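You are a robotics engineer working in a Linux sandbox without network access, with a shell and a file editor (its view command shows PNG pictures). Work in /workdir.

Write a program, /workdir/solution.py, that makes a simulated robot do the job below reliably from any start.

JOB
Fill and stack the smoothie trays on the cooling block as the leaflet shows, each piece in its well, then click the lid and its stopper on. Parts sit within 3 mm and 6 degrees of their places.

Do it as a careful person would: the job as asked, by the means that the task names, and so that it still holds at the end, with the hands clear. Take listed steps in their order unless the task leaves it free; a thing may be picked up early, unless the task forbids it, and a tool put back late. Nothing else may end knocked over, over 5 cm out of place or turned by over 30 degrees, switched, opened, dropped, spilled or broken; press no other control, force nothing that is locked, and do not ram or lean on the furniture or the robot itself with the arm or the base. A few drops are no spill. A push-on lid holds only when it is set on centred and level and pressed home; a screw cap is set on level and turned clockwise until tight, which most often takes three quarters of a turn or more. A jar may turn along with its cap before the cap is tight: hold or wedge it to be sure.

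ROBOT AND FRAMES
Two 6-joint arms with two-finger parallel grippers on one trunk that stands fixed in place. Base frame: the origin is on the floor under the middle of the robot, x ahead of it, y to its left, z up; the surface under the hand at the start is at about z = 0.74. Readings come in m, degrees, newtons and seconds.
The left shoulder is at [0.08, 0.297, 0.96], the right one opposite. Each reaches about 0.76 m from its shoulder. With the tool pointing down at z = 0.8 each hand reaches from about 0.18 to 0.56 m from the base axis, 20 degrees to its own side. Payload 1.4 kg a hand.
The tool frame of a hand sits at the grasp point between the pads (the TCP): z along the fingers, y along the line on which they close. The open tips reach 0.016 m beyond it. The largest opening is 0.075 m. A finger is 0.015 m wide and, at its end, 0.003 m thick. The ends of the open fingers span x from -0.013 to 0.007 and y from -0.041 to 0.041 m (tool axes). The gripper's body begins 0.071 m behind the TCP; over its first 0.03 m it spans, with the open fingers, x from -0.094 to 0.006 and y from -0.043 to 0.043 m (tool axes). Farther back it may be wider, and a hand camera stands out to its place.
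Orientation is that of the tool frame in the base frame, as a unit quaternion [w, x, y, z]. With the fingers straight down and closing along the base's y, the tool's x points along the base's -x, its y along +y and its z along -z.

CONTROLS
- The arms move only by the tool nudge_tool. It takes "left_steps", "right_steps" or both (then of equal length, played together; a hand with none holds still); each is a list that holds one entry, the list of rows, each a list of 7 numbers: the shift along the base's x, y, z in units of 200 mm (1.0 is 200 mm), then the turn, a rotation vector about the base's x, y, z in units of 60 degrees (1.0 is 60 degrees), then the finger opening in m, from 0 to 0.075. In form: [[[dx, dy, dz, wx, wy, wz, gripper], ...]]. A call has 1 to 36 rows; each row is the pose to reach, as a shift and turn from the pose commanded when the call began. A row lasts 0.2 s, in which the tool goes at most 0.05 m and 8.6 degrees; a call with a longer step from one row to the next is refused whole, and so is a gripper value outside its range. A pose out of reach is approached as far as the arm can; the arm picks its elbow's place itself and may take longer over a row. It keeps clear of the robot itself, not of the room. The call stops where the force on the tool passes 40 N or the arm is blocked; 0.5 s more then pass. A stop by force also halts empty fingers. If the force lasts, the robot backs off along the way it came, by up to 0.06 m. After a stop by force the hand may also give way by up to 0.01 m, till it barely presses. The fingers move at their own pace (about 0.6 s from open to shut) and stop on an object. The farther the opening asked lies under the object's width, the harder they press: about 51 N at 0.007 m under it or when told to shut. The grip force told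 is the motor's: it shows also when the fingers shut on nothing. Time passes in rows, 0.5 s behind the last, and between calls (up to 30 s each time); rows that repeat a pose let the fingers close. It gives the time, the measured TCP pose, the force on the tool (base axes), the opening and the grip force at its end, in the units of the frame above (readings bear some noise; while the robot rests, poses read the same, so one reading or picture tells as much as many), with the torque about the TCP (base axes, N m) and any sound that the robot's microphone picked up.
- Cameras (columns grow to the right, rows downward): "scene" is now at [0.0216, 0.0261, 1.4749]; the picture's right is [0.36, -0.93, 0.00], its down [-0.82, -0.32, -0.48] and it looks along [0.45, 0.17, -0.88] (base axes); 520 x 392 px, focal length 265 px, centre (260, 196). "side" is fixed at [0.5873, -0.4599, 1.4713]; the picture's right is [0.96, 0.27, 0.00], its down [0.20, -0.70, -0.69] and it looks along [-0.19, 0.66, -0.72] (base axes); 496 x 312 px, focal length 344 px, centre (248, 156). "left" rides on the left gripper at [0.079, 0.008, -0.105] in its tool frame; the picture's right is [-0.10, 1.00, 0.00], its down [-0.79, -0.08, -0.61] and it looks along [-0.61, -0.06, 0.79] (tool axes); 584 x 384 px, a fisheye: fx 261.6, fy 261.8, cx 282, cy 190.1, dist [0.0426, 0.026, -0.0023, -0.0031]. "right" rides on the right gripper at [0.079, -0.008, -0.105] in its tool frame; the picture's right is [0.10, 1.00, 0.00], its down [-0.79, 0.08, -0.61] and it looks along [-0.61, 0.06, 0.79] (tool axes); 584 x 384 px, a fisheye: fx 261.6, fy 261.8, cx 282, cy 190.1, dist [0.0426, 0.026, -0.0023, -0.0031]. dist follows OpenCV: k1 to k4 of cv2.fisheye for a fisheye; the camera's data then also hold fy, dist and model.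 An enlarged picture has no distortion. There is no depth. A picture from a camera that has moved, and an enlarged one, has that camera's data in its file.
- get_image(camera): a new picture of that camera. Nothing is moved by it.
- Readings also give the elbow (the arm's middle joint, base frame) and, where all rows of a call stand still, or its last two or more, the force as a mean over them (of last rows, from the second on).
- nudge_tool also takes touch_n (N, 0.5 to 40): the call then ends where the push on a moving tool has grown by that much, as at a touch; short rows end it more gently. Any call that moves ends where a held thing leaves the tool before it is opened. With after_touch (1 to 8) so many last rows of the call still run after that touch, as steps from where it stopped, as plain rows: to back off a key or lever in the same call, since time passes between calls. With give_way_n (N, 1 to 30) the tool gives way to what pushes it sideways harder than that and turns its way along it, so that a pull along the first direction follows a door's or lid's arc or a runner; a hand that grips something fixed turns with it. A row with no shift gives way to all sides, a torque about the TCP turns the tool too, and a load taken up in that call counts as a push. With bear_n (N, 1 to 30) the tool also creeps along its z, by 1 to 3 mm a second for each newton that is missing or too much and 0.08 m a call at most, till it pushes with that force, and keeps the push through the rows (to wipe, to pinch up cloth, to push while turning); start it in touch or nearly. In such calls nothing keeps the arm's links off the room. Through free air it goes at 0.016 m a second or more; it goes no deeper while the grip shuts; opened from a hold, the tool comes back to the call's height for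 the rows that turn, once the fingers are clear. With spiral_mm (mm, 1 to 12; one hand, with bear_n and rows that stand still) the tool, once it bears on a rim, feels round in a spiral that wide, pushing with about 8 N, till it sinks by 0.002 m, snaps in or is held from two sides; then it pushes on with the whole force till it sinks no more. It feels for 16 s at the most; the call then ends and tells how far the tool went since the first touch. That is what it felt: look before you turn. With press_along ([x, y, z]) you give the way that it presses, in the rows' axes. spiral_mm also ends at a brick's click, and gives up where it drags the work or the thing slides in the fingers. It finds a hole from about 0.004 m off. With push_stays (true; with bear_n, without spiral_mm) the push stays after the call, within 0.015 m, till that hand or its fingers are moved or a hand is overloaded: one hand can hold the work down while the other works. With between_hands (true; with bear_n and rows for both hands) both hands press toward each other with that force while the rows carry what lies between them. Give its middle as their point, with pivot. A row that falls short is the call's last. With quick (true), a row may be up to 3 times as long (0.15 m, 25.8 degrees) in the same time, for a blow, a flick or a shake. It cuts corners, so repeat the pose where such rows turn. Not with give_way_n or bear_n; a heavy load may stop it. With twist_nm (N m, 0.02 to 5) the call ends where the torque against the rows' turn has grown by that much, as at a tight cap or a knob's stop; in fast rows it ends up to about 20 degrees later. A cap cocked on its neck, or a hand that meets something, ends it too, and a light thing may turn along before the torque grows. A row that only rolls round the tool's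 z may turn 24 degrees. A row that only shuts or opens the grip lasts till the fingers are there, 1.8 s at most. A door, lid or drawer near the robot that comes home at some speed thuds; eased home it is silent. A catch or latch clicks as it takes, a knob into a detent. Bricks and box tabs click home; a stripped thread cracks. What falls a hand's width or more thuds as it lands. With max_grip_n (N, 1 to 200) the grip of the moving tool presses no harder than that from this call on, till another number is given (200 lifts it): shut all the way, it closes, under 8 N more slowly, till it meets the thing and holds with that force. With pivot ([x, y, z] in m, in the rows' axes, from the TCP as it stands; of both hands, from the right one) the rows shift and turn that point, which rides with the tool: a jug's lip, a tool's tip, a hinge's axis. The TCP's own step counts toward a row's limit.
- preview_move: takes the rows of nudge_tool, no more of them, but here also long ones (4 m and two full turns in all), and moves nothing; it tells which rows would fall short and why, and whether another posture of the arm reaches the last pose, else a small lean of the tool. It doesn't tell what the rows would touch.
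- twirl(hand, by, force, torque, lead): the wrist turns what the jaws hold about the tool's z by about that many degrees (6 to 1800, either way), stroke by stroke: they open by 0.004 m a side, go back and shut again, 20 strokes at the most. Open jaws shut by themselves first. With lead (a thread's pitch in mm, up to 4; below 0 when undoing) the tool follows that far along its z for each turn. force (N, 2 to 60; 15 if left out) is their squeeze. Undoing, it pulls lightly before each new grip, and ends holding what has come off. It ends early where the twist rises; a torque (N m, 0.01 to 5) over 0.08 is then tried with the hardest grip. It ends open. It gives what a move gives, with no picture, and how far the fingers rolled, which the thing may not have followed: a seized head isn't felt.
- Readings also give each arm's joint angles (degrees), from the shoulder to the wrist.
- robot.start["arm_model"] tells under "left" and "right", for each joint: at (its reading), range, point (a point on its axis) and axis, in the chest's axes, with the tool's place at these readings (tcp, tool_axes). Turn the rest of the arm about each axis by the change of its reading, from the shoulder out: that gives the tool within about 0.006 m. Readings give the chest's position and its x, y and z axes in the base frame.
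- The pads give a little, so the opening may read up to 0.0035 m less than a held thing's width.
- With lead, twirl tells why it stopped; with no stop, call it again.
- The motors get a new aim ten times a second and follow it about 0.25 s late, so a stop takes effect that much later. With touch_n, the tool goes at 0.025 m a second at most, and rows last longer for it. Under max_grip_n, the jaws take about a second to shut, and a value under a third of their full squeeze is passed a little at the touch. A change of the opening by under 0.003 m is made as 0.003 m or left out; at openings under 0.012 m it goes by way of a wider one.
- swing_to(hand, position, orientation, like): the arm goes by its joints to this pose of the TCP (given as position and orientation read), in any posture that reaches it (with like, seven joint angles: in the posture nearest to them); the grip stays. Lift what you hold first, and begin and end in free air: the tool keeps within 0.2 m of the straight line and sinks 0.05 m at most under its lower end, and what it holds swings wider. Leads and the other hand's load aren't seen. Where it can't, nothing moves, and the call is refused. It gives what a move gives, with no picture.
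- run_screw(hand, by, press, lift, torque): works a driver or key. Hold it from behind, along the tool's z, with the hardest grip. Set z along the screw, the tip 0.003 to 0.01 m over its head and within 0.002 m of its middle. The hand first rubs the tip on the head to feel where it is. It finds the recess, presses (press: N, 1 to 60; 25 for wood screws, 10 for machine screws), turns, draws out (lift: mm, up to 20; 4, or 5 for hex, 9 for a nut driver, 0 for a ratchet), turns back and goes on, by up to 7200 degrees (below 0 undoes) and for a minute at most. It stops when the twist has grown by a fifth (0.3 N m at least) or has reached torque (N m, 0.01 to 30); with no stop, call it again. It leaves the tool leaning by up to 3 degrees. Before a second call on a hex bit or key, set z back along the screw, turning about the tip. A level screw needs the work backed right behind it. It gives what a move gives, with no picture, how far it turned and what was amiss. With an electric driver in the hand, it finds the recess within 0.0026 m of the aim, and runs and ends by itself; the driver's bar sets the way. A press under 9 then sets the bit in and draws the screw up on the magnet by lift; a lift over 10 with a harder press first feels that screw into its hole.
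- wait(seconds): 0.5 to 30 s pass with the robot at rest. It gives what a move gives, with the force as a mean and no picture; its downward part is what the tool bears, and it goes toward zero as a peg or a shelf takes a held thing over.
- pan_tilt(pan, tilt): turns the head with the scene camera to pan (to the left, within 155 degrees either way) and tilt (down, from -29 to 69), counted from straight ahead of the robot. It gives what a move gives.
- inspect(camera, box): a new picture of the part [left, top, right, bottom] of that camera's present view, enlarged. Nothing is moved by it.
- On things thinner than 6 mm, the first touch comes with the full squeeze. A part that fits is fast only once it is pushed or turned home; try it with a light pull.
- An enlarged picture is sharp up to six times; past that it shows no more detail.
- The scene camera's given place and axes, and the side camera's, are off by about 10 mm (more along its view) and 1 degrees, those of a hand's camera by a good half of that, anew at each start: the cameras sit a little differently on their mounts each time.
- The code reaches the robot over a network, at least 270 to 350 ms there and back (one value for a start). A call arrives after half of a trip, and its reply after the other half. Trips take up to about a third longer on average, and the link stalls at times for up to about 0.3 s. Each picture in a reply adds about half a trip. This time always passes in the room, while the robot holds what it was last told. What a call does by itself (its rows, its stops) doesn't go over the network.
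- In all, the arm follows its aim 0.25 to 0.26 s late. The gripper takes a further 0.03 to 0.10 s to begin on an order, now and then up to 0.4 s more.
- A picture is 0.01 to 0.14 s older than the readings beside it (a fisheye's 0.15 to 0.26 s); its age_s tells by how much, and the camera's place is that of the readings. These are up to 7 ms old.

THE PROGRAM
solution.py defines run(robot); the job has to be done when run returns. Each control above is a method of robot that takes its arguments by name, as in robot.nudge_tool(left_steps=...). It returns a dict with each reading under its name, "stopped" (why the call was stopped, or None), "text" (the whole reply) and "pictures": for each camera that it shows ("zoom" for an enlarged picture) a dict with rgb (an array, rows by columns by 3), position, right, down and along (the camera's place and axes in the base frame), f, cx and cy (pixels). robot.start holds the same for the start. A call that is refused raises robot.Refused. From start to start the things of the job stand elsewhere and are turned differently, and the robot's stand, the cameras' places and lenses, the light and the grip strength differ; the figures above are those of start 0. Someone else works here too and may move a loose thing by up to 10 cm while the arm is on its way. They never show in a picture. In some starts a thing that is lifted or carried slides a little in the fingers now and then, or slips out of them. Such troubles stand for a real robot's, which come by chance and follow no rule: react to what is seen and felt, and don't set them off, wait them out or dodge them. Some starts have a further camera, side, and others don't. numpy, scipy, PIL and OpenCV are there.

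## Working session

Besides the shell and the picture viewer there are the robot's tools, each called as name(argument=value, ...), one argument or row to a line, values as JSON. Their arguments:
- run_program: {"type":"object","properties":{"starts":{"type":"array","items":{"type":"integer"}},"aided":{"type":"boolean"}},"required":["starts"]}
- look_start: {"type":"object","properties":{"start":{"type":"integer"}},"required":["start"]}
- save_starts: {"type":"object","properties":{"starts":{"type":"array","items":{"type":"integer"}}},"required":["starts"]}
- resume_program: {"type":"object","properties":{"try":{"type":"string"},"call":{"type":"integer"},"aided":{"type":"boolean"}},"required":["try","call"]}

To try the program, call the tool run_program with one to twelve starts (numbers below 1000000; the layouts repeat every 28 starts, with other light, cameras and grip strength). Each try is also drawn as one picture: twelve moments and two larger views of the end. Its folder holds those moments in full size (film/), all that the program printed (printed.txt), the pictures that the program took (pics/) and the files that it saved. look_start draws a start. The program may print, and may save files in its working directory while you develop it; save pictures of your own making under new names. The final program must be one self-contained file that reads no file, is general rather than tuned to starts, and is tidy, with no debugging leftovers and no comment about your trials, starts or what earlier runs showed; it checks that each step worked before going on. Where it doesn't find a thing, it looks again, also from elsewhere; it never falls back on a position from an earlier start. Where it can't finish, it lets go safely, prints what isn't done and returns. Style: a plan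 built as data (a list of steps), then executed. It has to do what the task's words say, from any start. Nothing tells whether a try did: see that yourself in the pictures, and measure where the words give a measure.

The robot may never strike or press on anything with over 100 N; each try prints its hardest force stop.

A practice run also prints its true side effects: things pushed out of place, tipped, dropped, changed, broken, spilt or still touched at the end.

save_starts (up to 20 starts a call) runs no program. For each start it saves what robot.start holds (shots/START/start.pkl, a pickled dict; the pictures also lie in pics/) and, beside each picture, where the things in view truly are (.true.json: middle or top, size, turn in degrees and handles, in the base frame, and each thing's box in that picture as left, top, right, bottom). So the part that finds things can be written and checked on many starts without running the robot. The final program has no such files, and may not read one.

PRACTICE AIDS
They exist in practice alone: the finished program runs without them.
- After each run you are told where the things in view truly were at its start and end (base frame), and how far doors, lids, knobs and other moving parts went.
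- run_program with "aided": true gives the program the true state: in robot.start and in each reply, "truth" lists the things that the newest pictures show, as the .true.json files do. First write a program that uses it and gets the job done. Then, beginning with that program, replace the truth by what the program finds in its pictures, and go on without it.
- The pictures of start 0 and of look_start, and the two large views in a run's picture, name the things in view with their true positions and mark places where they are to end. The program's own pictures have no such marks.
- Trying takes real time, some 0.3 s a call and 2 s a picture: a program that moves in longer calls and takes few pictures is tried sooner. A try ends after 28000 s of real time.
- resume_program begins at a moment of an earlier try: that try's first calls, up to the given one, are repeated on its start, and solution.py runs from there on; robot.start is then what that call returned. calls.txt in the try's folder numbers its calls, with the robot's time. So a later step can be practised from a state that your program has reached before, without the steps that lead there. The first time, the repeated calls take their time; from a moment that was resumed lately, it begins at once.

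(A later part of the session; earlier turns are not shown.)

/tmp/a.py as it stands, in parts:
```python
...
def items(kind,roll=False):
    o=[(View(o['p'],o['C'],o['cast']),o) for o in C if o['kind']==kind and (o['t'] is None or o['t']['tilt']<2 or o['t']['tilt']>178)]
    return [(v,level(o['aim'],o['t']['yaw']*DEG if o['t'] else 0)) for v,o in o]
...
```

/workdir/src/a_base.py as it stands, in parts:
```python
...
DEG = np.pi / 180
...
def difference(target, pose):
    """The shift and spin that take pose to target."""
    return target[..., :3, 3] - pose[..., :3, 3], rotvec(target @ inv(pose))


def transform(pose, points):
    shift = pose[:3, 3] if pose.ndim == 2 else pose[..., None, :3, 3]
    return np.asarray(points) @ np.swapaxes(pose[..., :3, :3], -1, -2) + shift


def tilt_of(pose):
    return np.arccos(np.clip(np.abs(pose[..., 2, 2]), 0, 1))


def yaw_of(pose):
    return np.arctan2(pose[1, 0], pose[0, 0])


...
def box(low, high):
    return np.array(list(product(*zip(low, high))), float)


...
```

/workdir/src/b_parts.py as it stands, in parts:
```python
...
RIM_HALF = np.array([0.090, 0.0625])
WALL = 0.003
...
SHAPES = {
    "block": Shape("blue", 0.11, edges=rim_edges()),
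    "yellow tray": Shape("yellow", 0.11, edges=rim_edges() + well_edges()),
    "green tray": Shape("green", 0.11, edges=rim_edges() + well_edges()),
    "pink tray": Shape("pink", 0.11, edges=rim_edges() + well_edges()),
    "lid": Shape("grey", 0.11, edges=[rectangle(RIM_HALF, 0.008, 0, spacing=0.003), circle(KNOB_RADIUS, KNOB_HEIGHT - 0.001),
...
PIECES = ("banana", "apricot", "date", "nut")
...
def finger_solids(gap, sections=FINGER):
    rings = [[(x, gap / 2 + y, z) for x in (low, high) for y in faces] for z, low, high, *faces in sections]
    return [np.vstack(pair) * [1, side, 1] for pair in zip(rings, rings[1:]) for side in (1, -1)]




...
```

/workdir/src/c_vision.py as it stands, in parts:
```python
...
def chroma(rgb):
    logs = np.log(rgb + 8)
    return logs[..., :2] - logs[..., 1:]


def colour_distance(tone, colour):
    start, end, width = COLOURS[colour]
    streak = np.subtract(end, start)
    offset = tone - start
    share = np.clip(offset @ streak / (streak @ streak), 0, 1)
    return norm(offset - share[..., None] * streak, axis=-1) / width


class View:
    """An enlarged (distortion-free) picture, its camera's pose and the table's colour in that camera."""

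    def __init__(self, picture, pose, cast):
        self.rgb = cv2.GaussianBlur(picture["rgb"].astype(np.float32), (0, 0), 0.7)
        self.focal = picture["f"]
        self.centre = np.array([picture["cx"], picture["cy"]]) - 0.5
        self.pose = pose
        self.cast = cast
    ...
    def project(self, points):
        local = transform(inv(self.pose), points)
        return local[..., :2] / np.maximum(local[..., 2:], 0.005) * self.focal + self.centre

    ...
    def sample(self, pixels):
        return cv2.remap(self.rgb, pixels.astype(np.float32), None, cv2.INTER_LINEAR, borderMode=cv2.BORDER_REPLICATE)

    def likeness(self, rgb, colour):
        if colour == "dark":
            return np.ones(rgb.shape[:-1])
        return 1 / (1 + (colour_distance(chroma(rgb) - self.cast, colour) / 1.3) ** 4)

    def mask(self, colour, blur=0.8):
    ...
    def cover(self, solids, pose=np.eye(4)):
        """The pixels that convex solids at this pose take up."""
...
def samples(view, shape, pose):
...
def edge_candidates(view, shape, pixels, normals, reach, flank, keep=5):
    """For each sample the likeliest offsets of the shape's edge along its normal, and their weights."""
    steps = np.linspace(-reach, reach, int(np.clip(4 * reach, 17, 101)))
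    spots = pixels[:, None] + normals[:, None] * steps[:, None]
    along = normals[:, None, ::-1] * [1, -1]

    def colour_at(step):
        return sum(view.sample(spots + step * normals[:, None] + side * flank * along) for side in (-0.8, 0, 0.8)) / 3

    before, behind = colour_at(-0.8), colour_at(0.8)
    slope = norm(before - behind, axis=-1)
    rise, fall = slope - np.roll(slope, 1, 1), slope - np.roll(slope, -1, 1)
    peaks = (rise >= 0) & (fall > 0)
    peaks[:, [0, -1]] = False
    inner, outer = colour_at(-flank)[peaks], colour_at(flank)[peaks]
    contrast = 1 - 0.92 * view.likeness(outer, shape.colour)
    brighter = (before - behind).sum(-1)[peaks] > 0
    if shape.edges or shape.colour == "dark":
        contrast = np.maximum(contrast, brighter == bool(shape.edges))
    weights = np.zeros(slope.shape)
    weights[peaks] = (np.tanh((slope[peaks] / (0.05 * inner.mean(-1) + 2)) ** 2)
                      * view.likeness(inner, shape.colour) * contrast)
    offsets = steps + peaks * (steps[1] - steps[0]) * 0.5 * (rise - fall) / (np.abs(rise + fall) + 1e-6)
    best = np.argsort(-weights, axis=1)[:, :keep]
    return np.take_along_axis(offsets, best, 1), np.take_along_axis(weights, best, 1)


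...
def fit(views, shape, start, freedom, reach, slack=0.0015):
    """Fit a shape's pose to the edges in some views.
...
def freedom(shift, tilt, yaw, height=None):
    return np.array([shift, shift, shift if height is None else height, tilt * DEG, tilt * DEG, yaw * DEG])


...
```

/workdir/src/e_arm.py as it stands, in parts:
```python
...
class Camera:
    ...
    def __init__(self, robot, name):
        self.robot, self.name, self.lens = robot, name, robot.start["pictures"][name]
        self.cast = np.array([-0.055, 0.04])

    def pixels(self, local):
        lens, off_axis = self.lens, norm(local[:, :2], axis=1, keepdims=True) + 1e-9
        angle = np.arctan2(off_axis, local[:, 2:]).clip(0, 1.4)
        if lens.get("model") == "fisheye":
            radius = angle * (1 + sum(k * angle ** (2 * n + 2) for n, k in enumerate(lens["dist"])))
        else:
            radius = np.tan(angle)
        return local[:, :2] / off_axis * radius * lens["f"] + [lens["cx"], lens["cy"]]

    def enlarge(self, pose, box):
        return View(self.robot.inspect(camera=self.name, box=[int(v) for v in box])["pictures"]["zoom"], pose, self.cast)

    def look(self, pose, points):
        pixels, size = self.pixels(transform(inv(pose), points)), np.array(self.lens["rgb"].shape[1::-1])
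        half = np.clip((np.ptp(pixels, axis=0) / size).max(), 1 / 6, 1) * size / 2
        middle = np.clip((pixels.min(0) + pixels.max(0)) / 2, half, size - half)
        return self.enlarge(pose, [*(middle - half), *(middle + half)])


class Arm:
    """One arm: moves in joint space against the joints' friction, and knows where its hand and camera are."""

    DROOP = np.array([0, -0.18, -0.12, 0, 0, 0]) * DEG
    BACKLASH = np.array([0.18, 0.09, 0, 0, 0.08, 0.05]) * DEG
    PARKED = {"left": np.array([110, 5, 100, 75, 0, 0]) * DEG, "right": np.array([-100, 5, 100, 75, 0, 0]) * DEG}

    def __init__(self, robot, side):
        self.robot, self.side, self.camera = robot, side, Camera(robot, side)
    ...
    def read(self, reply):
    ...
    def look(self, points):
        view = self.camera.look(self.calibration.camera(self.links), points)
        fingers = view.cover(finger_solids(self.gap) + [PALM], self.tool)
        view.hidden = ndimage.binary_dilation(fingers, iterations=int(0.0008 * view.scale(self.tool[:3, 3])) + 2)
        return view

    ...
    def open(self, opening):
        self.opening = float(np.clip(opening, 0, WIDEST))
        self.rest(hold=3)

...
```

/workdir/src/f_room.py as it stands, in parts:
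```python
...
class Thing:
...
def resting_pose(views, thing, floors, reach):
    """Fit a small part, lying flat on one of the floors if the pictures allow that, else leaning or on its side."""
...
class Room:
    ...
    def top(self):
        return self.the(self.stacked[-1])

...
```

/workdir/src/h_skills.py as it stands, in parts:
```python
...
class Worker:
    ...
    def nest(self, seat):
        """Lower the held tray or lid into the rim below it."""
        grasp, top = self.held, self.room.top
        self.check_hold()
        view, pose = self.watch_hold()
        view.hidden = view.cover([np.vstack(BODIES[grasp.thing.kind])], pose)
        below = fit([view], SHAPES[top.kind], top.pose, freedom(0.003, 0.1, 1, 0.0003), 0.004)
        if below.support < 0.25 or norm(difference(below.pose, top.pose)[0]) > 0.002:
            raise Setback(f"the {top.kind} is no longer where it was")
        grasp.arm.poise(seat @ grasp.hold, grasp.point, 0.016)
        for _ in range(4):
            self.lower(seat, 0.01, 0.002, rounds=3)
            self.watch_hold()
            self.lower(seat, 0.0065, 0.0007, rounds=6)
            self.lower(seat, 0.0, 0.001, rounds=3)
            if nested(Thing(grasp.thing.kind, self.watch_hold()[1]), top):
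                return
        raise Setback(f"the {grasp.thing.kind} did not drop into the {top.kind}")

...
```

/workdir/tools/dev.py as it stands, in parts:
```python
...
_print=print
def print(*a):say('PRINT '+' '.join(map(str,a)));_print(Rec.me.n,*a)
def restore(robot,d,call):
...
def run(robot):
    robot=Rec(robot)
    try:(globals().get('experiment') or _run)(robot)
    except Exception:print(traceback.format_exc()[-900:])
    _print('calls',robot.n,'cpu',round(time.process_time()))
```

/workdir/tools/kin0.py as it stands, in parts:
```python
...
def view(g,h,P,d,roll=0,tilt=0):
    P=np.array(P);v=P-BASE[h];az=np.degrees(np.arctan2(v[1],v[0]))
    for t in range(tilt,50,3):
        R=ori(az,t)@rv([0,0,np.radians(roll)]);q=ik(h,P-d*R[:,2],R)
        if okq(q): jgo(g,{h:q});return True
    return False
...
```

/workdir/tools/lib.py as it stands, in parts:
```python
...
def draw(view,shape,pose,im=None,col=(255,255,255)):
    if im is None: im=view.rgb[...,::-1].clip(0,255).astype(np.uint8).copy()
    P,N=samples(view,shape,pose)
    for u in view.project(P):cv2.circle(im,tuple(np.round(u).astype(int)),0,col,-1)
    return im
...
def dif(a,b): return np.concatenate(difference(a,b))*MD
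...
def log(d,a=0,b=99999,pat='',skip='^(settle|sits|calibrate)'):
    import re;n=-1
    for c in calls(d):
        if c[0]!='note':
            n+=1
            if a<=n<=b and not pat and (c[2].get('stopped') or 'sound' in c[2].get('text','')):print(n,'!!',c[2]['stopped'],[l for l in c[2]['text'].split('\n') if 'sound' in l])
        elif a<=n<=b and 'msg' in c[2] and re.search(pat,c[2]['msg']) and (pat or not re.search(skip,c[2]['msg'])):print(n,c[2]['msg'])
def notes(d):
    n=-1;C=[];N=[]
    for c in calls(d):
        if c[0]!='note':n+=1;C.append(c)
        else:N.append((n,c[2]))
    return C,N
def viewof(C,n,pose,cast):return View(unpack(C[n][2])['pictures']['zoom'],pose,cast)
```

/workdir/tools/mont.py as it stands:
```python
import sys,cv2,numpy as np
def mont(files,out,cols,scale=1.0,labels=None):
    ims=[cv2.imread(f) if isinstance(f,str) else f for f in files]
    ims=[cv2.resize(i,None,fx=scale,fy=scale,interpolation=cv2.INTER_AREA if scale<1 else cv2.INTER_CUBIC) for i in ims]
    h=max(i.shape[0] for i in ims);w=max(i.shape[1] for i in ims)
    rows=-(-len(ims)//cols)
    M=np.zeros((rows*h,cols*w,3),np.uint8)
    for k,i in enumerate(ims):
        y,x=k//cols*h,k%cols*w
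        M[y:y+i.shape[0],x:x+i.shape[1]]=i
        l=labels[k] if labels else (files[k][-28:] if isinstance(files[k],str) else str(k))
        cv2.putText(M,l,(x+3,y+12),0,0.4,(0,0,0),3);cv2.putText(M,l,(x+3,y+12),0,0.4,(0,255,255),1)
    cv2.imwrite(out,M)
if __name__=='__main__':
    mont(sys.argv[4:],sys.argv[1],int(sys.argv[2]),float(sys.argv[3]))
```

run_program(
  starts=[0,3,8,12],
  aided=true,
)

```text
start 0: the program ran to its end; ended at 457 s after 228 calls; force stops 0; side effects: pack pink date is still touched; picture: runs/015_start0/film.png
truly, at the start (base frame, m): cooling block middle [0.481, 0.289, 0.755], turned 6.0 degrees; yellow freezer tray middle [0.525, 0.67, 0.768], turned -90.0 degrees; banana round middle [0.382, -0.037, 0.76], turned 10.0 degrees; banana round middle [0.379, 0.021, 0.76], turned 13.0 degrees; banana round middle [0.433, 0.181, 0.75], turned 22.0 degrees; large date middle [0.577, -0.119, 0.758], turned -48.0 degrees; large date middle [0.435, 0.077, 0.758], turned 0.0 degrees; green freezer tray middle [0.49, 0.482, 0.768], turned 0.0 degrees; banana round middle [0.373, 0.18, 0.75], turned 97.0 degrees; dried apricot middle [0.275, -0.037, 0.752], turned -99.0 degrees; banana round middle [0.326, -0.09, 0.76], turned -16.0 degrees; brazil nut middle [0.433, 0.032, 0.758], turned 80.0 degrees; brazil nut middle [0.445, -0.025, 0.758], turned -106.0 degrees; pink freezer tray middle [0.365, 0.67, 0.768], turned -90.0 degrees; dried apricot middle [0.285, 0.185, 0.748], turned -95.0 degrees; banana round middle [0.326, -0.034, 0.76], turned -11.0 degrees
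truly, at the end (base frame, m): cooling block middle [0.481, 0.288, 0.755], turned 7.0 degrees; yellow freezer tray middle [0.482, 0.288, 0.783], turned -173.0 degrees; banana round middle [0.382, -0.037, 0.76], turned 10.0 degrees; banana round middle [0.379, 0.021, 0.76], turned 13.0 degrees; banana round middle [0.433, 0.181, 0.75], turned 22.0 degrees; large date middle [0.577, -0.119, 0.758], turned -48.0 degrees; large date middle [0.527, 0.322, 0.78], turned 5.0 degrees; green freezer tray middle [0.49, 0.482, 0.768], turned 0.0 degrees; banana round middle [0.373, 0.18, 0.75], turned 97.0 degrees; dried apricot middle [0.275, -0.037, 0.752], turned -99.0 degrees; banana round middle [0.326, -0.09, 0.76], turned -16.0 degrees; brazil nut middle [0.433, 0.032, 0.758], turned 80.0 degrees; brazil nut middle [0.445, -0.025, 0.758], turned -106.0 degrees; pink freezer tray middle [0.381, 0.695, 0.768], turned -91.0 degrees; dried apricot middle [0.285, 0.185, 0.748], turned -95.0 degrees; banana round middle [0.326, -0.034, 0.76], turned -11.0 degrees
100 date in the yellow tray (long 1): the date is not in the hand as it should be
110 date in the yellow tray (long 1): the date is not in the hand as it should be
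182 date in the yellow tray (long 2): the date is not in the hand as it should be
189 date in the yellow tray (long 2): the date is not in the hand as it should be
195 date in the yellow tray (long 2): the date is not in the hand as it should be
201 date in the yellow tray (long 2): the date is not in the hand as it should be
207 date in the yellow tray (long 2): the date is not in the hand as it should be
213 date in the yellow tray (long 2): the date is not in the hand as it should be
219 date in the yellow tray (long 2): the date is not in the hand as it should be
225 date in the yellow tray (long 2): the date is not in the hand as it should be
228 Not done: date in the yellow tray (long 2); banana in the yellow tray (middle); banana in the yellow tray (round 1); banana in the yellow tray (round 2); green tray on the yellow tray; nut in the green tray (long 1); nut in the green tray (long 2); apricot in the green tray (middle); banana in the green tray (round 1); banana in the green tray (round 2); pink tray on the green tray; date in the pink tray (long 1); date in the pink tray (long 2); banana in the pink tray (middle); apricot in the pink tray (round 1); apricot in the pink tray (round 2); lid on the pink tray; stopper on the lid
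calls 228 cpu 16

start 3: the program ran to its end; ended at 746 s after 385 calls; force stops 0; side effects: pack green nut is still touched; picture: runs/015_start3/film.png
truly, at the start (base frame, m): cooling block middle [0.449, 0.176, 0.755], turned 176.0 degrees; yellow freezer tray middle [0.564, 0.562, 0.768], turned 164.0 degrees; banana round middle [0.382, -0.136, 0.76], turned 10.0 degrees; banana round middle [0.272, -0.096, 0.755], turned 158.0 degrees; banana round middle [0.382, -0.021, 0.76], turned 11.0 degrees; large date middle [0.434, -0.08, 0.758], turned -8.0 degrees; large date middle [0.435, -0.023, 0.758], turned 0.0 degrees; green freezer tray middle [0.49, 0.382, 0.768], turned 0.0 degrees; banana round middle [0.382, 0.032, 0.76], turned 11.0 degrees; dried apricot middle [0.327, -0.08, 0.758], turned -10.0 degrees; banana round middle [0.297, -0.184, 0.76], turned -11.0 degrees; brazil nut middle [0.435, -0.19, 0.758], turned -1.0 degrees; brazil nut middle [0.436, -0.138, 0.758], turned 1.0 degrees; pink freezer tray middle [0.325, 0.633, 0.768], turned -81.0 degrees; dried apricot middle [0.324, -0.024, 0.758], turned -18.0 degrees; banana round middle [0.326, -0.134, 0.76], turned -11.0 degrees
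truly, at the end (base frame, m): cooling block middle [0.448, 0.176, 0.755], turned 176.0 degrees; yellow freezer tray middle [0.448, 0.176, 0.783], turned 176.0 degrees; banana round middle [0.382, -0.136, 0.76], turned 10.0 degrees; banana round middle [0.397, 0.206, 0.782], turned -164.0 degrees; banana round middle [0.499, 0.146, 0.782], turned -6.0 degrees; large date middle [0.434, -0.08, 0.758], turned -8.0 degrees; large date middle [0.5, 0.201, 0.78], turned 173.0 degrees; green freezer tray middle [0.448, 0.177, 0.814], turned -4.0 degrees; banana round middle [0.448, 0.175, 0.782], turned 50.0 degrees; dried apricot middle [0.327, -0.08, 0.758], turned -10.0 degrees; banana round middle [0.297, -0.184, 0.76], turned -11.0 degrees; brazil nut middle [0.435, -0.19, 0.758], turned -1.0 degrees; brazil nut middle [0.397, 0.431, 0.87], turned 31.0 degrees; pink freezer tray middle [0.325, 0.633, 0.768], turned -81.0 degrees; dried apricot middle [0.324, -0.024, 0.758], turned -18.0 degrees; banana round middle [0.326, -0.134, 0.76], turned -11.0 degrees
61 yellow tray on the block: the block is no longer where it was
67 yellow tray on the block: the block is no longer where it was
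297 nut in the green tray (long 1): the nut is not in the hand as it should be
309 nut in the green tray (long 1): the nut is not in the hand as it should be
319 nut in the green tray (long 1): the nut is not in the hand as it should be
329 nut in the green tray (long 1): the nut is not in the hand as it should be
339 nut in the green tray (long 1): the nut is not in the hand as it should be
351 nut in the green tray (long 1): the nut is not in the hand as it should be
361 nut in the green tray (long 1): the nut is not in the hand as it should be
372 nut in the green tray (long 1): the nut is not in the hand as it should be
382 nut in the green tray (long 1): the nut is not in the hand as it should be
385 Not done: nut in the green tray (long 1); nut in the green tray (long 2); apricot in the green tray (middle); banana in the green tray (round 1); banana in the green tray (round 2); pink tray on the green tray; date in the pink tray (long 1); date in the pink tray (long 2); banana in the pink tray (middle); apricot in the pink tray (round 1); apricot in the pink tray (round 2); lid on the pink tray; stopper on the lid
calls 385 cpu 22

start 8: the program ran to its end; ended at 279 s after 137 calls; force stops 0; side effects: pack pink date is still touched; picture: runs/015_start8/film.png
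truly, at the start (base frame, m): cooling block middle [0.426, 0.282, 0.755], turned 100.0 degrees; yellow freezer tray middle [0.475, 0.67, 0.768], turned -90.0 degrees; banana round middle [0.332, -0.037, 0.76], turned 10.0 degrees; banana round middle [0.329, 0.021, 0.76], turned 13.0 degrees; banana round middle [0.332, 0.078, 0.76], turned 11.0 degrees; large date middle [0.384, 0.02, 0.758], turned -8.0 degrees; large date middle [0.385, 0.077, 0.758], turned 0.0 degrees; green freezer tray middle [0.332, 0.494, 0.768], turned 0.0 degrees; banana round middle [0.332, 0.132, 0.76], turned 11.0 degrees; dried apricot middle [0.277, 0.019, 0.758], turned -10.0 degrees; banana round middle [0.438, -0.083, 0.76], turned 79.0 degrees; brazil nut middle [0.385, -0.09, 0.758], turned -1.0 degrees; brazil nut middle [0.386, -0.038, 0.758], turned 1.0 degrees; pink freezer tray middle [0.297, 0.706, 0.768], turned -72.0 degrees; dried apricot middle [0.225, 0.063, 0.753], turned 84.0 degrees; banana round middle [0.214, -0.037, 0.755], turned 39.0 degrees
truly, at the end (base frame, m): cooling block middle [0.426, 0.282, 0.755], turned 100.0 degrees; yellow freezer tray middle [0.425, 0.282, 0.783], turned 100.0 degrees; banana round middle [0.332, -0.037, 0.76], turned 10.0 degrees; banana round middle [0.329, 0.021, 0.76], turned 13.0 degrees; banana round middle [0.332, 0.078, 0.76], turned 11.0 degrees; large date middle [0.384, 0.02, 0.758], turned -8.0 degrees; large date middle [0.385, 0.077, 0.758], turned 0.0 degrees; green freezer tray middle [0.332, 0.494, 0.768], turned 0.0 degrees; banana round middle [0.332, 0.132, 0.76], turned 11.0 degrees; dried apricot middle [0.277, 0.019, 0.758], turned -10.0 degrees; banana round middle [0.438, -0.083, 0.76], turned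 79.0 degrees; brazil nut middle [0.385, -0.09, 0.758], turned -1.0 degrees; brazil nut middle [0.386, -0.038, 0.758], turned 1.0 degrees; pink freezer tray middle [0.297, 0.706, 0.768], turned -72.0 degrees; dried apricot middle [0.225, 0.063, 0.753], turned 84.0 degrees; banana round middle [0.214, -0.037, 0.755], turned 39.0 degrees
113 date in the yellow tray (long 1): the date can't be put down as it is held
116 date in the yellow tray (long 1): the date can't be put down as it is held
119 date in the yellow tray (long 1): the date can't be put down as it is held
122 date in the yellow tray (long 1): the date can't be put down as it is held
125 date in the yellow tray (long 1): the date can't be put down as it is held
128 date in the yellow tray (long 1): the date can't be put down as it is held
131 date in the yellow tray (long 1): the date can't be put down as it is held
134 date in the yellow tray (long 1): the date can't be put down as it is held
137 Not done: date in the yellow tray (long 1); date in the yellow tray (long 2); banana in the yellow tray (middle); banana in the yellow tray (round 1); banana in the yellow tray (round 2); green tray on the yellow tray; nut in the green tray (long 1); nut in the green tray (long 2); apricot in the green tray (middle); banana in the green tray (round 1); banana in the green tray (round 2); pink tray on the green tray; date in the pink tray (long 1); date in the pink tray (long 2); banana in the pink tray (middle); apricot in the pink tray (round 1); apricot in the pink tray (round 2); lid on the pink tray; stopper on the lid
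calls 137 cpu 11

start 12: the program ran to its end; ended at 568 s after 288 calls; force stops 0; side effects: pack green banana is still touched; picture: runs/015_start12/film.png
truly, at the start (base frame, m): cooling block middle [0.331, 0.264, 0.755], turned 177.0 degrees; yellow freezer tray middle [0.464, 0.644, 0.768], turned -92.0 degrees; banana round middle [0.332, -0.037, 0.76], turned 10.0 degrees; banana round middle [0.272, -0.092, 0.76], turned 165.0 degrees; banana round middle [0.332, 0.078, 0.76], turned 11.0 degrees; large date middle [0.384, 0.02, 0.758], turned -8.0 degrees; large date middle [0.39, 0.086, 0.758], turned 129.0 degrees; green freezer tray middle [0.403, 0.443, 0.768], turned -9.0 degrees; banana round middle [0.332, 0.132, 0.76], turned 11.0 degrees; dried apricot middle [0.277, 0.019, 0.758], turned -10.0 degrees; banana round middle [0.221, -0.005, 0.755], turned 133.0 degrees; brazil nut middle [0.569, -0.129, 0.749], turned 56.0 degrees; brazil nut middle [0.386, -0.038, 0.758], turned 1.0 degrees; pink freezer tray middle [0.304, 0.648, 0.768], turned -92.0 degrees; dried apricot middle [0.274, 0.076, 0.758], turned -18.0 degrees; banana round middle [0.276, -0.034, 0.76], turned -11.0 degrees
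truly, at the end (base frame, m): cooling block middle [0.331, 0.264, 0.755], turned 177.0 degrees; yellow freezer tray middle [0.331, 0.264, 0.783], turned 177.0 degrees; banana round middle [0.332, -0.037, 0.76], turned 10.0 degrees; banana round middle [0.272, -0.092, 0.76], turned 165.0 degrees; banana round middle [0.332, 0.078, 0.76], turned 11.0 degrees; large date middle [0.366, 0.49, 0.769], turned 18.0 degrees; large date middle [0.381, 0.291, 0.78], turned 175.0 degrees; green freezer tray middle [0.332, 0.463, 0.768], turned -10.0 degrees; banana round middle [0.368, 0.489, 0.868], turned 50.0 degrees; dried apricot middle [0.277, 0.019, 0.758], turned -10.0 degrees; banana round middle [0.221, -0.005, 0.755], turned 133.0 degrees; brazil nut middle [0.569, -0.129, 0.749], turned 56.0 degrees; brazil nut middle [0.386, -0.038, 0.758], turned 1.0 degrees; pink freezer tray middle [0.304, 0.648, 0.768], turned -92.0 degrees; dried apricot middle [0.274, 0.076, 0.758], turned -18.0 degrees; banana round middle [0.276, -0.034, 0.76], turned -11.0 degrees
95 date in the yellow tray (long 1): the date is not in the hand as it should be
101 date in the yellow tray (long 1): the date is not in the hand as it should be
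111 date in the yellow tray (long 1): the date is not in the hand as it should be
117 date in the yellow tray (long 1): the date is not in the hand as it should be
153 date in the yellow tray (long 2): the date is not in the hand as it should be
159 date in the yellow tray (long 2): the date is not in the hand as it should be
165 date in the yellow tray (long 2): the date is not in the hand as it should be
175 date in the yellow tray (long 2): the date is not in the hand as it should be
181 date in the yellow tray (long 2): the date is not in the hand as it should be
187 date in the yellow tray (long 2): the date is not in the hand as it should be
193 date in the yellow tray (long 2): the date is not in the hand as it should be
195 date in the yellow tray (long 2): the left arm did not get there: stopped in row 11 (left hand): the held thing left the tool; the commanded pose is now the measured one
245 banana in the yellow tray (middle): the yellow tray does not look as it did
250 banana in the yellow tray (middle): the yellow tray does not look as it did
255 banana in the yellow tray (middle): the yellow tray does not look as it did
260 banana in the yellow tray (middle): the yellow tray does not look as it did
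265 banana in the yellow tray (middle): the yellow tray does not look as it did
270 banana in the yellow tray (middle): the yellow tray does not look as it did
275 banana in the yellow tray (middle): the yellow tray does not look as it did
280 banana in the yellow tray (middle): the yellow tray does not look as it did
285 banana in the yellow tray (middle): the yellow tray does not look as it did
288 Not done: banana in the yellow tray (middle); banana in the yellow tray (round 1); banana in the yellow tray (round 2); green tray on the yellow tray; nut in the green tray (long 1); nut in the green tray (long 2); apricot in the green tray (middle); banana in the green tray (round 1); banana in the green tray (round 2); pink tray on the green tray; date in the pink tray (long 1); date in the pink tray (long 2); banana in the pink tray (middle); apricot in the pink tray (round 1); apricot in the pink tray (round 2); lid on the pink tray; stopper on the lid
calls 288 cpu 17
```

```bash
cd /workdir && sed -i "s/;_print(Rec.me.n,\*a)/;LAST['print']=' '.join(map(str,a));LAST['n']=LAST.get('n',0)+1/; s/_print('calls',robot.n,'cpu',round(time.process_time()))/_print('cpu',round(time.process_time()),'prints',LAST.get('n'),LAST.get('print','')[:70])/" tools/dev.py && cat >> tools/lib.py <<'E'
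SH={s.colour:s for k,s in SHAPES.items() if k!='stopper'}
def fitpic(C,n,k,size=None):
    v=viewof(C,n,*k['view']);sh=SHAPES[k['kind']] if 'kind' in k else SH[k['colour']];im=draw(v,sh,k['pose'],draw(v,sh,k['start'],col=(255,0,0)));return im
def fitpics(sel,cols=4,scale=.6):
    ims=[];lab=[]
    for d,ns in sel.items():
        C,N=notes(d)
        for n,k in N:
            if n in ns and 'view' in k:ims.append(fitpic(C,n,k));lab.append(f"{d[9:]}:{n} {k['sup']:.2f}")
    mont(ims,'v/a.png',cols,scale,lab)
E
tools/r <<'E'
from lib import *
log('015_start0',44,112);print();log('015_start8',78,114)
fitpics({'015_start0':(100,182),'015_start3':(61,297,309),'015_start12':(95,153,245)})
E
```

```text
50 survey b ban6 apr3 dat4 nut7 yel1 gre1 pin1 blo1 lid1 sto11
50 === yellow tray on the block
50 choose left yellow tray at [514.5 673.1 786.2] yaw 91 tilt 0.1 cost 1.2 w 0.003 lean 15 direct True
52 sight yellow sup 0.58 d [0.3 0.7 0.4 0.0 0.2 0.1]
52 approach left yellow tray at [514.9 673.9 786.6] yaw 91 tilt 0.2 cost 1.3 w 0.003 lean 15 direct True
56 shut gap 2.5 force 47.8
58 check_hold yellow sup 0.65 d [2.0 0.1 3.4 -0.4 0.0 -0.2]
59 carried to [475.1 291.9 801.0] yaw 7 tilt 0.1 lean 15
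60 check_hold yellow sup 0.56 d [0.0 -0.2 0.2 0.1 0.1 0.1]
61 watch_hold yellow sup 0.70 d [-0.7 -0.4 -2.9 0.1 0.3 -0.0]
61 nest blue sup 0.55 d [-0.1 0.1 -0.0 -0.0 -0.0 0.0]
63 lowered h 10.0 miss 1.7 off [-0.8 -0.0 9.6 -0.2 1.9 -0.9]
64 watch_hold yellow sup 0.70 d [0.6 0.3 -0.6 0.0 0.1 0.1]
70 lowered h 6.5 miss 1.4 off [-0.7 0.2 5.9 -0.4 1.7 -0.5]
71 lowered h 0.0 miss 0.6 off [0.7 0.2 0.3 -0.3 0.5 -0.3]
72 watch_hold yellow sup 0.69 d [-0.0 -0.0 0.2 0.1 -0.2 -0.0]
82 survey b/y ban6 apr3 dat4 nut6 yel1 gre1 pin1 lid1 sto12
82 === date in the yellow tray (long 1)
82 choose left date at [431.3 79.4 758.0] yaw -179 tilt 0.0 cost 1.5 w 0.02 lean 0 direct True
85 resting date sup 0.58 [431.0 80.5 758.7] yaw 180 tilt 13.1 floors [0.750]
85 approach left date at [431.0 80.5 758.7] yaw 180 tilt 13.1 cost 3.4 w 0.02 lean 13 direct True
91 shut gap 18.3 force 4.6
93 check_hold date sup 0.46 d [1.1 0.0 0.3 0.4 2.5 1.7]
94 carried to [521.6 326.3 780.2] yaw -173 tilt 0.0 lean 3
95 sight yellow sup 0.48 d [-0.1 -1.7 -0.0 -0.1 -0.2 -0.3]
96 check_hold date sup 0.34 d [-0.2 0.1 -0.0 0.6 0.6 0.2]
98 lowered h 7.0 miss 1.7 off [1.5 0.3 7.9 0.1 0.4 0.1]
99 sight yellow sup 0.61 d [0.6 0.4 1.6 -0.2 -0.2 -0.0]
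100 check_hold date sup 0.29 d [-1.2 -0.5 -0.0 0.3 5.1 -2.1]
100 PRINT date in the yellow tray (long 1): the date is not in the hand as it should be
103 survey b/y ban6 apr3 dat3 nut6 yel1 gre1 pin1 lid1 sto12
103 === date in the yellow tray (long 1)
104 carried to [521.6 326.3 780.2] yaw -173 tilt 0.0 lean 3
105 sight yellow sup 0.49 d [0.3 1.3 1.8 0.1 -0.3 -0.0]
106 check_hold date sup 0.40 d [-1.3 -0.3 0.2 -0.6 4.5 -1.1]
108 lowered h 7.0 miss 1.8 off [-1.3 0.1 4.8 -0.0 1.0 0.0]
109 sight yellow sup 0.58 d [-0.0 0.4 1.8 -0.1 -0.2 -0.1]
110 check_hold date sup 0.30 d [-0.1 -0.5 0.0 0.1 0.4 -1.9]
110 PRINT date in the yellow tray (long 1): the date is not in the hand as it should be

78 survey b/y ban6 apr3 dat4 nut2 yel1 gre1 pin1 lid1 sto12
78 === date in the yellow tray (long 1)
78 choose left date at [390.2 129.0 758.0] yaw -167 tilt 0.0 cost 0.5 w 0.02 lean 0 direct True
81 resting date sup 0.72 [389.4 131.2 759.1] yaw -168 tilt 16.8 floors [0.750]
81 approach left date at [389.4 131.2 759.1] yaw -168 tilt 16.8 cost 3.5 w 0.02 lean 9 direct True
84 shut gap 18.4 force 5.0
86 check_hold date sup 0.67 d [0.0 -0.0 0.5 -1.4 0.6 1.0]
87 carried to [469.1 233.6 780.0] yaw -80 tilt 0.1 lean 9
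88 sight yellow sup 0.78 d [-0.2 -0.6 -1.6 -0.0 0.1 -0.1]
89 check_hold date sup 0.51 d [-0.5 0.2 0.0 -0.2 1.9 1.4]
91 lowered h 7.0 miss 1.4 off [0.9 1.1 7.4 -0.1 1.0 0.1]
92 sight yellow sup 0.70 d [0.7 0.4 -0.4 -0.0 0.1 0.1]
93 check_hold date sup 0.39 d [-1.3 0.3 0.1 -0.1 5.1 2.6]
95 lowered h 2.5 miss 0.3 off [0.2 -0.1 2.7 -0.2 -0.9 -0.0]
104 survey b/y ban6 apr3 dat4 nut2 yel1 gre1 pin1 lid1 sto13
104 === date in the yellow tray (long 1)
104 choose left date at [470.9 233.7 781.3] yaw 101 tilt 0.0 cost 1.6 w 0.02 lean 0 direct True
107 resting date sup 0.46 [470.7 235.4 782.8] yaw 102 tilt 60.9 floors [0.772]
107 approach left date at [470.7 235.4 782.8] yaw 102 tilt 60.9 cost 8.7 w 0.017 lean 4 direct False
111 shut gap 19.1 force 3.2
113 check_hold date sup 0.46 d [0.1 0.2 0.0 -0.7 1.0 -2.5]
113 PRINT date in the yellow tray (long 1): the date can't be put down as it is held
```

View /workdir/v/a.png

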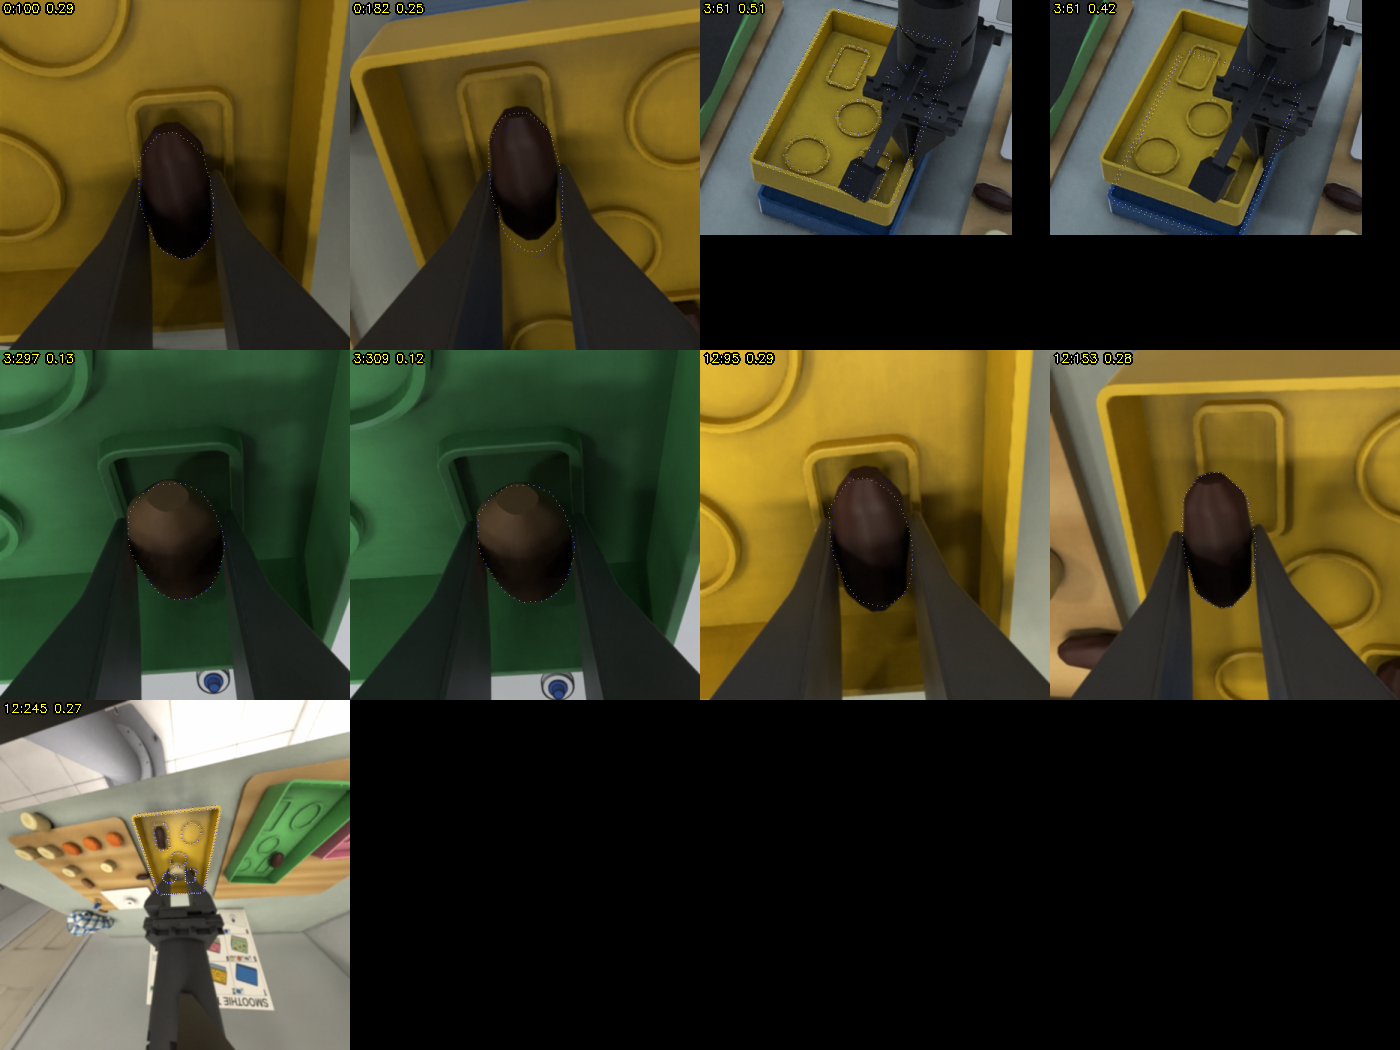

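```bash
cd /workdir && tools/r <<'E'
from lib import *
C,N=notes('015_start12');seen=set()
for n,c in enumerate(C):
    if c[0]=='inspect':
        b=c[1]['box'];p=c[2]['pictures']['zoom'];key=(c[1]['camera']=='scene',(b[2]-b[0])//70)
        if key not in seen:seen.add(key);print(n,c[1],cv2.imdecode(p['rgb'],1).shape,round(p['f']),round(p['cx']),round(p['cy']))
log('015_start3',55,75,'nest|PRINT')
for d,ns in {'015_start0':(100,),'015_start3':(297,),'015_start12':(153,)}.items():
    C,N=notes(d)
    for n,k in N:
        if n in ns and 'view' in k:
            v=viewof(C,n,*k['view']);sh=SH[k['colour']];P,Nn=samples(v,sh,k['pose']);u=v.project(P)[::9];Nn=Nn[::9]
            a=v.sample((u-8*Nn)[None])[0];print(d,k['colour'],v.cast);print(np.c_[a,chroma(a)-v.cast,colour_distance(chroma(a)-v.cast,k['colour'])])
E
```

```text
5 {'camera': 'left', 'box': [182, 90, 382, 290]} (584, 584, 3) 700 292 292
9 {'camera': 'scene', 'box': [41, 54, 450, 362]} (392, 520, 3) 323 278 181
10 {'camera': 'scene', 'box': [92, 125, 179, 190]} (392, 520, 3) 1520 1004 426
21 {'camera': 'scene', 'box': [210, 197, 370, 318]} (392, 520, 3) 824 163 -3
25 {'camera': 'left', 'box': [52, 0, 506, 298]} (584, 584, 3) 215 298 355
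49 {'camera': 'left', 'box': [0, 0, 493, 324]} (584, 584, 3) 174 374 374
90 {'camera': 'left', 'box': [0, 0, 584, 384]} (584, 584, 3) 136 292 292
180 {'camera': 'left', 'box': [132, 14, 550, 289]} (584, 584, 3) 203 149 435
61 nest blue sup 0.42 d [-3.0 0.3 -0.0 -0.0 -0.0 0.1]
61 PRINT yellow tray on the block: the block is no longer where it was
67 nest blue sup 0.39 d [-2.9 0.2 -0.0 -0.0 -0.0 -0.0]
67 PRINT yellow tray on the block: the block is no longer where it was
73 nest blue sup 0.39 d [-0.1 0.1 -0.0 -0.0 -0.0 0.1]
015_start0 date [-0.02  0.08]
[[ 5.24  2.16  1.39  0.28 -0.    0.55]
 [ 1.92  1.32  0.99  0.08 -0.05  2.71]
 [ 5.98  4.15  2.84  0.16  0.03  1.29]
 [ 3.2   2.5   1.07  0.08  0.06  2.79]
 [ 3.69  2.34  1.4   0.14  0.01  1.51]
 [34.09 20.7  14.5   0.4   0.16  1.16]
 [43.8  28.4  23.33  0.37  0.07  0.12]
 [23.77 13.04  6.95  0.43  0.26  2.59]
 [ 6.11  2.77  2.16  0.29 -0.02  0.94]]
015_start3 nut [-0.07 -0.02]
[[ 1.44  1.23  0.37  0.09  0.12  5.2 ]
 [15.   10.87  6.97  0.26  0.25  0.63]
 [24.66 20.14 13.37  0.21  0.3   2.27]
 [ 9.06  5.96  2.87  0.27  0.27  0.88]
 [69.52 55.56 36.    0.26  0.39  2.73]
 [50.13 40.88 26.13  0.24  0.38  3.1 ]
 [22.37 19.46 10.62  0.17  0.41  4.97]]
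015_start12 date [-0.01  0.11]
[[37.43 28.96  6.44  0.22  0.83 13.61]
 [ 4.16  2.73  1.87  0.14 -0.03  1.56]
 [18.27 12.07  8.72  0.28  0.07  0.66]
 [ 4.79  3.34  2.33  0.13 -0.02  1.59]
 [27.01 18.26 14.97  0.3   0.02  0.29]
 [59.19 38.6  31.81  0.38  0.05  0.54]
 [31.5  18.85 12.76  0.4   0.15  0.92]
 [41.17 24.34 17.47  0.43  0.13  0.35]
 [34.07 24.48 18.19  0.27  0.1   1.27]]
```

```bash
cd /workdir && cat > tools/t7.py <<'E'
# re-fit recorded hold / resting / sits pictures with the current vision code
from lib import *
R={}
for d in sorted(glob.glob('/workdir/runs/%s_*'%sys.argv[1])):
    C,N=notes(d);hold=None
    for n,k in N:
        w=k.get('who')
        if 'state' in k:st=k['state']
        if w=='survey':sv=k['stack_view']
        if w=='resting':
            V=[viewof(C,m,p,c) for p,c,m in k['views']];r=[c[2] for c in C[:n] if 'left_finger_gap' in c[2]][-1];side=C[n][1]['camera'];mount=st['arms'][side=='right'][2]
            V[0].hidden=ndimage.binary_dilation(V[0].cover(finger_solids(r[side+'_finger_gap']),V[0].pose@inv(mount)),iterations=7)
            f=resting_pose(V,Thing(k['kind'],k['start']),k['floors'],.008);R.setdefault(('rest',k['kind']),[]).append(f'{f.support:.2f}/{tilt_of(f.pose)/DEG:.0f}');hold=None
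        if w=='check_hold' and k['colour'] in PIECES:
            v=viewof(C,n,*k['view']);r=[c[2] for c in C[:n] if 'left_finger_gap' in c[2]][-1];v.hidden=ndimage.binary_dilation(v.cover(finger_solids(r[C[n][1]['camera']+'_finger_gap'])),iterations=7)
            first=hold is None
            if first:hold=k['start']
            f=fit([v],SH[k['colour']],hold,np.r_[0.002, 0.0007, 0.001, np.array([4, 6, 6]) * DEG],.006);e=dif(f.pose,hold);R.setdefault(('hold',k['colour']),[]).append('|'*first+f'{f.support:.2f}/{e[0]:.1f}/{e[4]:.0f}')
        if w=='sits':
            v=viewof(C,sv,st['room']['head']@st['room']['misalignment'],st['cast']);top=[t[1] for t in st['things'] if t[0]==st['room']['stacked'][-1]][0]
            v.hidden=~v.cover([box((*-RIM_HALF+WALL,0),(*RIM_HALF-WALL,0))],top);f=fit([v],SHAPES[k['kind']],k['seat'],freedom(.004,.3,10,.0003),.005);e=dif(f.pose,k['seat'])
            t=min(C[sv][2]['truth'],key=lambda t:norm(t['centre']-k['seat'][:3,3]));te=(t['centre']-k['seat'][:3,3])*1e3
            R.setdefault(('sits',k['kind']),[]).append(f'{f.support:.2f}({e[0]:.1f},{e[1]:.1f},{e[5]:.0f}'+(f' t {te[0]:.1f},{te[1]:.1f},{(t["yaw"]-yaw_of(k["seat"])/DEG+90)%180-90:.0f})' if norm(te)<8 else ')'))
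for k,v in sorted(R.items()):print(k,' '.join(v[:34]))
E
tools/r <<'E'
s=open('src/c_vision.py').read()
s=s.replace('''        if colour == "dark":
            return np.ones(rgb.shape[:-1])
        return 1 / (1 + (colour_distance(chroma(rgb) - self.cast, colour) / 1.3) ** 4)
''','''        return closeness(colour_distance(chroma(rgb) - self.cast, colour))

    def unlikeness(self, rgb, colour):
        """The distance from a colour, counting less in deep shadow."""
        if colour == "dark":
            return np.zeros(rgb.shape[:-1])
        return colour_distance(chroma(rgb) - self.cast, colour) / np.hypot(1, 45 / (rgb.mean(-1) + 8))
''')
s=s.replace('''class View:''','''def closeness(distance, tolerance=1.3):
    return 1 / (1 + (distance / tolerance) ** 4)


class View:''')
s=s.replace('''    contrast = 1 - 0.92 * view.likeness(outer, shape.colour)
''','''    inner_off, outer_off = view.unlikeness(inner, shape.colour), view.unlikeness(outer, shape.colour)
    contrast = 1 - 0.92 * closeness(outer_off)
''')
s=s.replace('''* view.likeness(inner, shape.colour) * contrast)''','''* closeness(inner_off, np.hypot(1.3, 0.4 * outer_off)) * contrast)''')
open('src/c_vision.py','w').write(s)
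s=open('src/e_arm.py').read()
a=s.index('    def look(self, pose, points):');b=s.index('class Arm:')
s=s[:a]+'''    def look(self, pose, points):
        """A picture that shows some points; of a fisheye's field only the middle enlarges well."""
        size = np.array(self.lens["rgb"].shape[1::-1])
        span = np.minimum(size, size.min() - 8) if self.fisheye else size
        low, high = (size - span) / 2, (size + span) / 2
        pixels = self.pixels(transform(inv(pose), points)).clip(low, high)
        half = np.clip((np.ptp(pixels, axis=0) / span).max(), size[0] / span[0] / 6, 1) * span / 2
        middle = np.clip((pixels.min(0) + pixels.max(0)) / 2, low + half, high - half)
        return self.enlarge(pose, [*(middle - half), *(middle + half)])


'''+s[b:]
s=s.replace('''        self.cast = np.array([-0.055, 0.04])
''','''        self.fisheye, self.cast = self.lens.get("model") == "fisheye", np.array([-0.055, 0.04])
''').replace('if lens.get("model") == "fisheye":','if self.fisheye:')
open('src/e_arm.py','w').write(s)
s=open('src/h_skills.py').read()
s=s.replace('norm(difference(below.pose, top.pose)[0]) > 0.002','norm(difference(below.pose, top.pose)[0]) > 0.005')
open('src/h_skills.py','w').write(s)
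E
tools/r tools/t7.py 015
```

```text
('hold', 'banana') |0.69/-1.1/1 |0.76/-0.8/2 0.84/-0.7/2 0.77/-0.9/2 |0.74/-1.3/2 0.81/-1.3/2 0.73/-1.3/2 |0.76/-2.4/0 0.69/-2.5/1 0.69/-2.4/0
('hold', 'date') |0.73/1.2/0 0.78/1.2/0 0.77/1.2/0 0.77/1.2/0 0.75/1.3/1 0.77/1.2/0 0.77/1.3/0 |0.69/1.8/0 0.71/1.9/0 0.72/1.8/-0 |0.59/4.6/4 0.58/4.7/4 0.61/4.6/4 0.58/4.7/4 0.59/4.7/4 0.58/4.7/4 0.60/4.7/4 0.58/4.7/4 |0.81/0.3/0 0.84/0.4/0 0.79/0.3/0 0.82/0.3/0 0.81/0.7/1 0.74/0.6/1 0.79/0.7/1 0.77/0.6/1 0.72/0.6/1 |0.71/2.4/1 0.75/2.4/1 0.76/2.6/1 0.76/2.6/1 0.75/2.7/1 0.73/2.7/1 0.75/2.7/1
('hold', 'nut') |0.68/-1.0/0 0.79/-0.5/0 0.62/-0.4/0 0.77/-0.5/0 0.61/-0.4/0 0.80/-0.4/0 0.60/-0.4/0 0.79/-0.4/0 0.60/-0.4/0 0.78/-0.4/0 0.60/-0.5/0 0.79/-0.4/0 0.60/-0.5/0 0.80/-0.4/0 0.58/-0.5/0 0.81/-0.5/0 0.61/-0.4/0 0.77/-0.4/0 0.60/-0.4/0
('rest', 'banana') 0.63/0 0.70/0 0.67/0 0.80/26 0.83/26
('rest', 'date') 0.70/0 0.69/0 0.69/0 0.75/0 0.73/0 0.71/0 0.72/0 0.70/0 0.73/0 0.74/0 0.71/0
('rest', 'nut') 0.68/0
('sits', 'banana') 0.71(0.1,-1.0,3) 0.71(0.1,-1.0,3) 0.71(0.1,-1.0,1) 0.68(0.7,0.1,1) 0.71(0.1,-1.0,1) 0.68(0.7,0.1,1) 0.72(0.1,-1.0,4) 0.68(0.7,0.1,-0) 0.67(-1.3,-0.5,-0) 0.72(0.1,-1.0,4) 0.68(0.7,0.1,-0) 0.67(-1.3,-0.5,-0)
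('sits', 'date') 0.59(-1.2,-0.6,0 t 5.5,-4.4,-2) 0.59(-1.2,-0.6,0 t 5.5,-4.4,-2) 0.60(-1.1,-0.5,-0 t 5.5,-4.4,-2) 0.74(-2.2,1.6,-1) 0.73(-1.6,0.4,-0 t -4.3,0.9,-1) 0.73(-1.6,0.4,-0 t -4.3,0.9,-1) 0.73(-1.6,0.4,-0 t -4.2,0.9,-1) 0.73(-1.6,0.4,-0 t -4.3,0.9,-1) 0.73(-0.3,-0.4,1) 0.73(-1.6,0.4,-0 t -4.3,0.9,-1) 0.73(-0.3,-0.4,1) 0.70(-1.6,-0.3,0) 0.70(-1.6,-0.3,0) 0.75(-1.6,-0.3,0) 0.71(1.0,-1.4,-2) 0.75(-1.6,-0.3,0) 0.71(1.0,-1.4,-2) 0.74(-1.5,-0.3,0) 0.74(0.9,-1.4,-2) 0.74(-1.5,-0.3,0) 0.74(0.9,-1.4,-2) 0.76(-1.6,-0.3,0) 0.70(0.9,-1.4,-2) 0.76(-1.6,-0.3,0) 0.70(0.9,-1.4,-2) 0.75(-1.6,-0.3,0) 0.72(0.9,-1.4,-2) 0.75(-1.6,-0.3,0) 0.72(0.9,-1.4,-2) 0.77(3.2,1.1,1)
```

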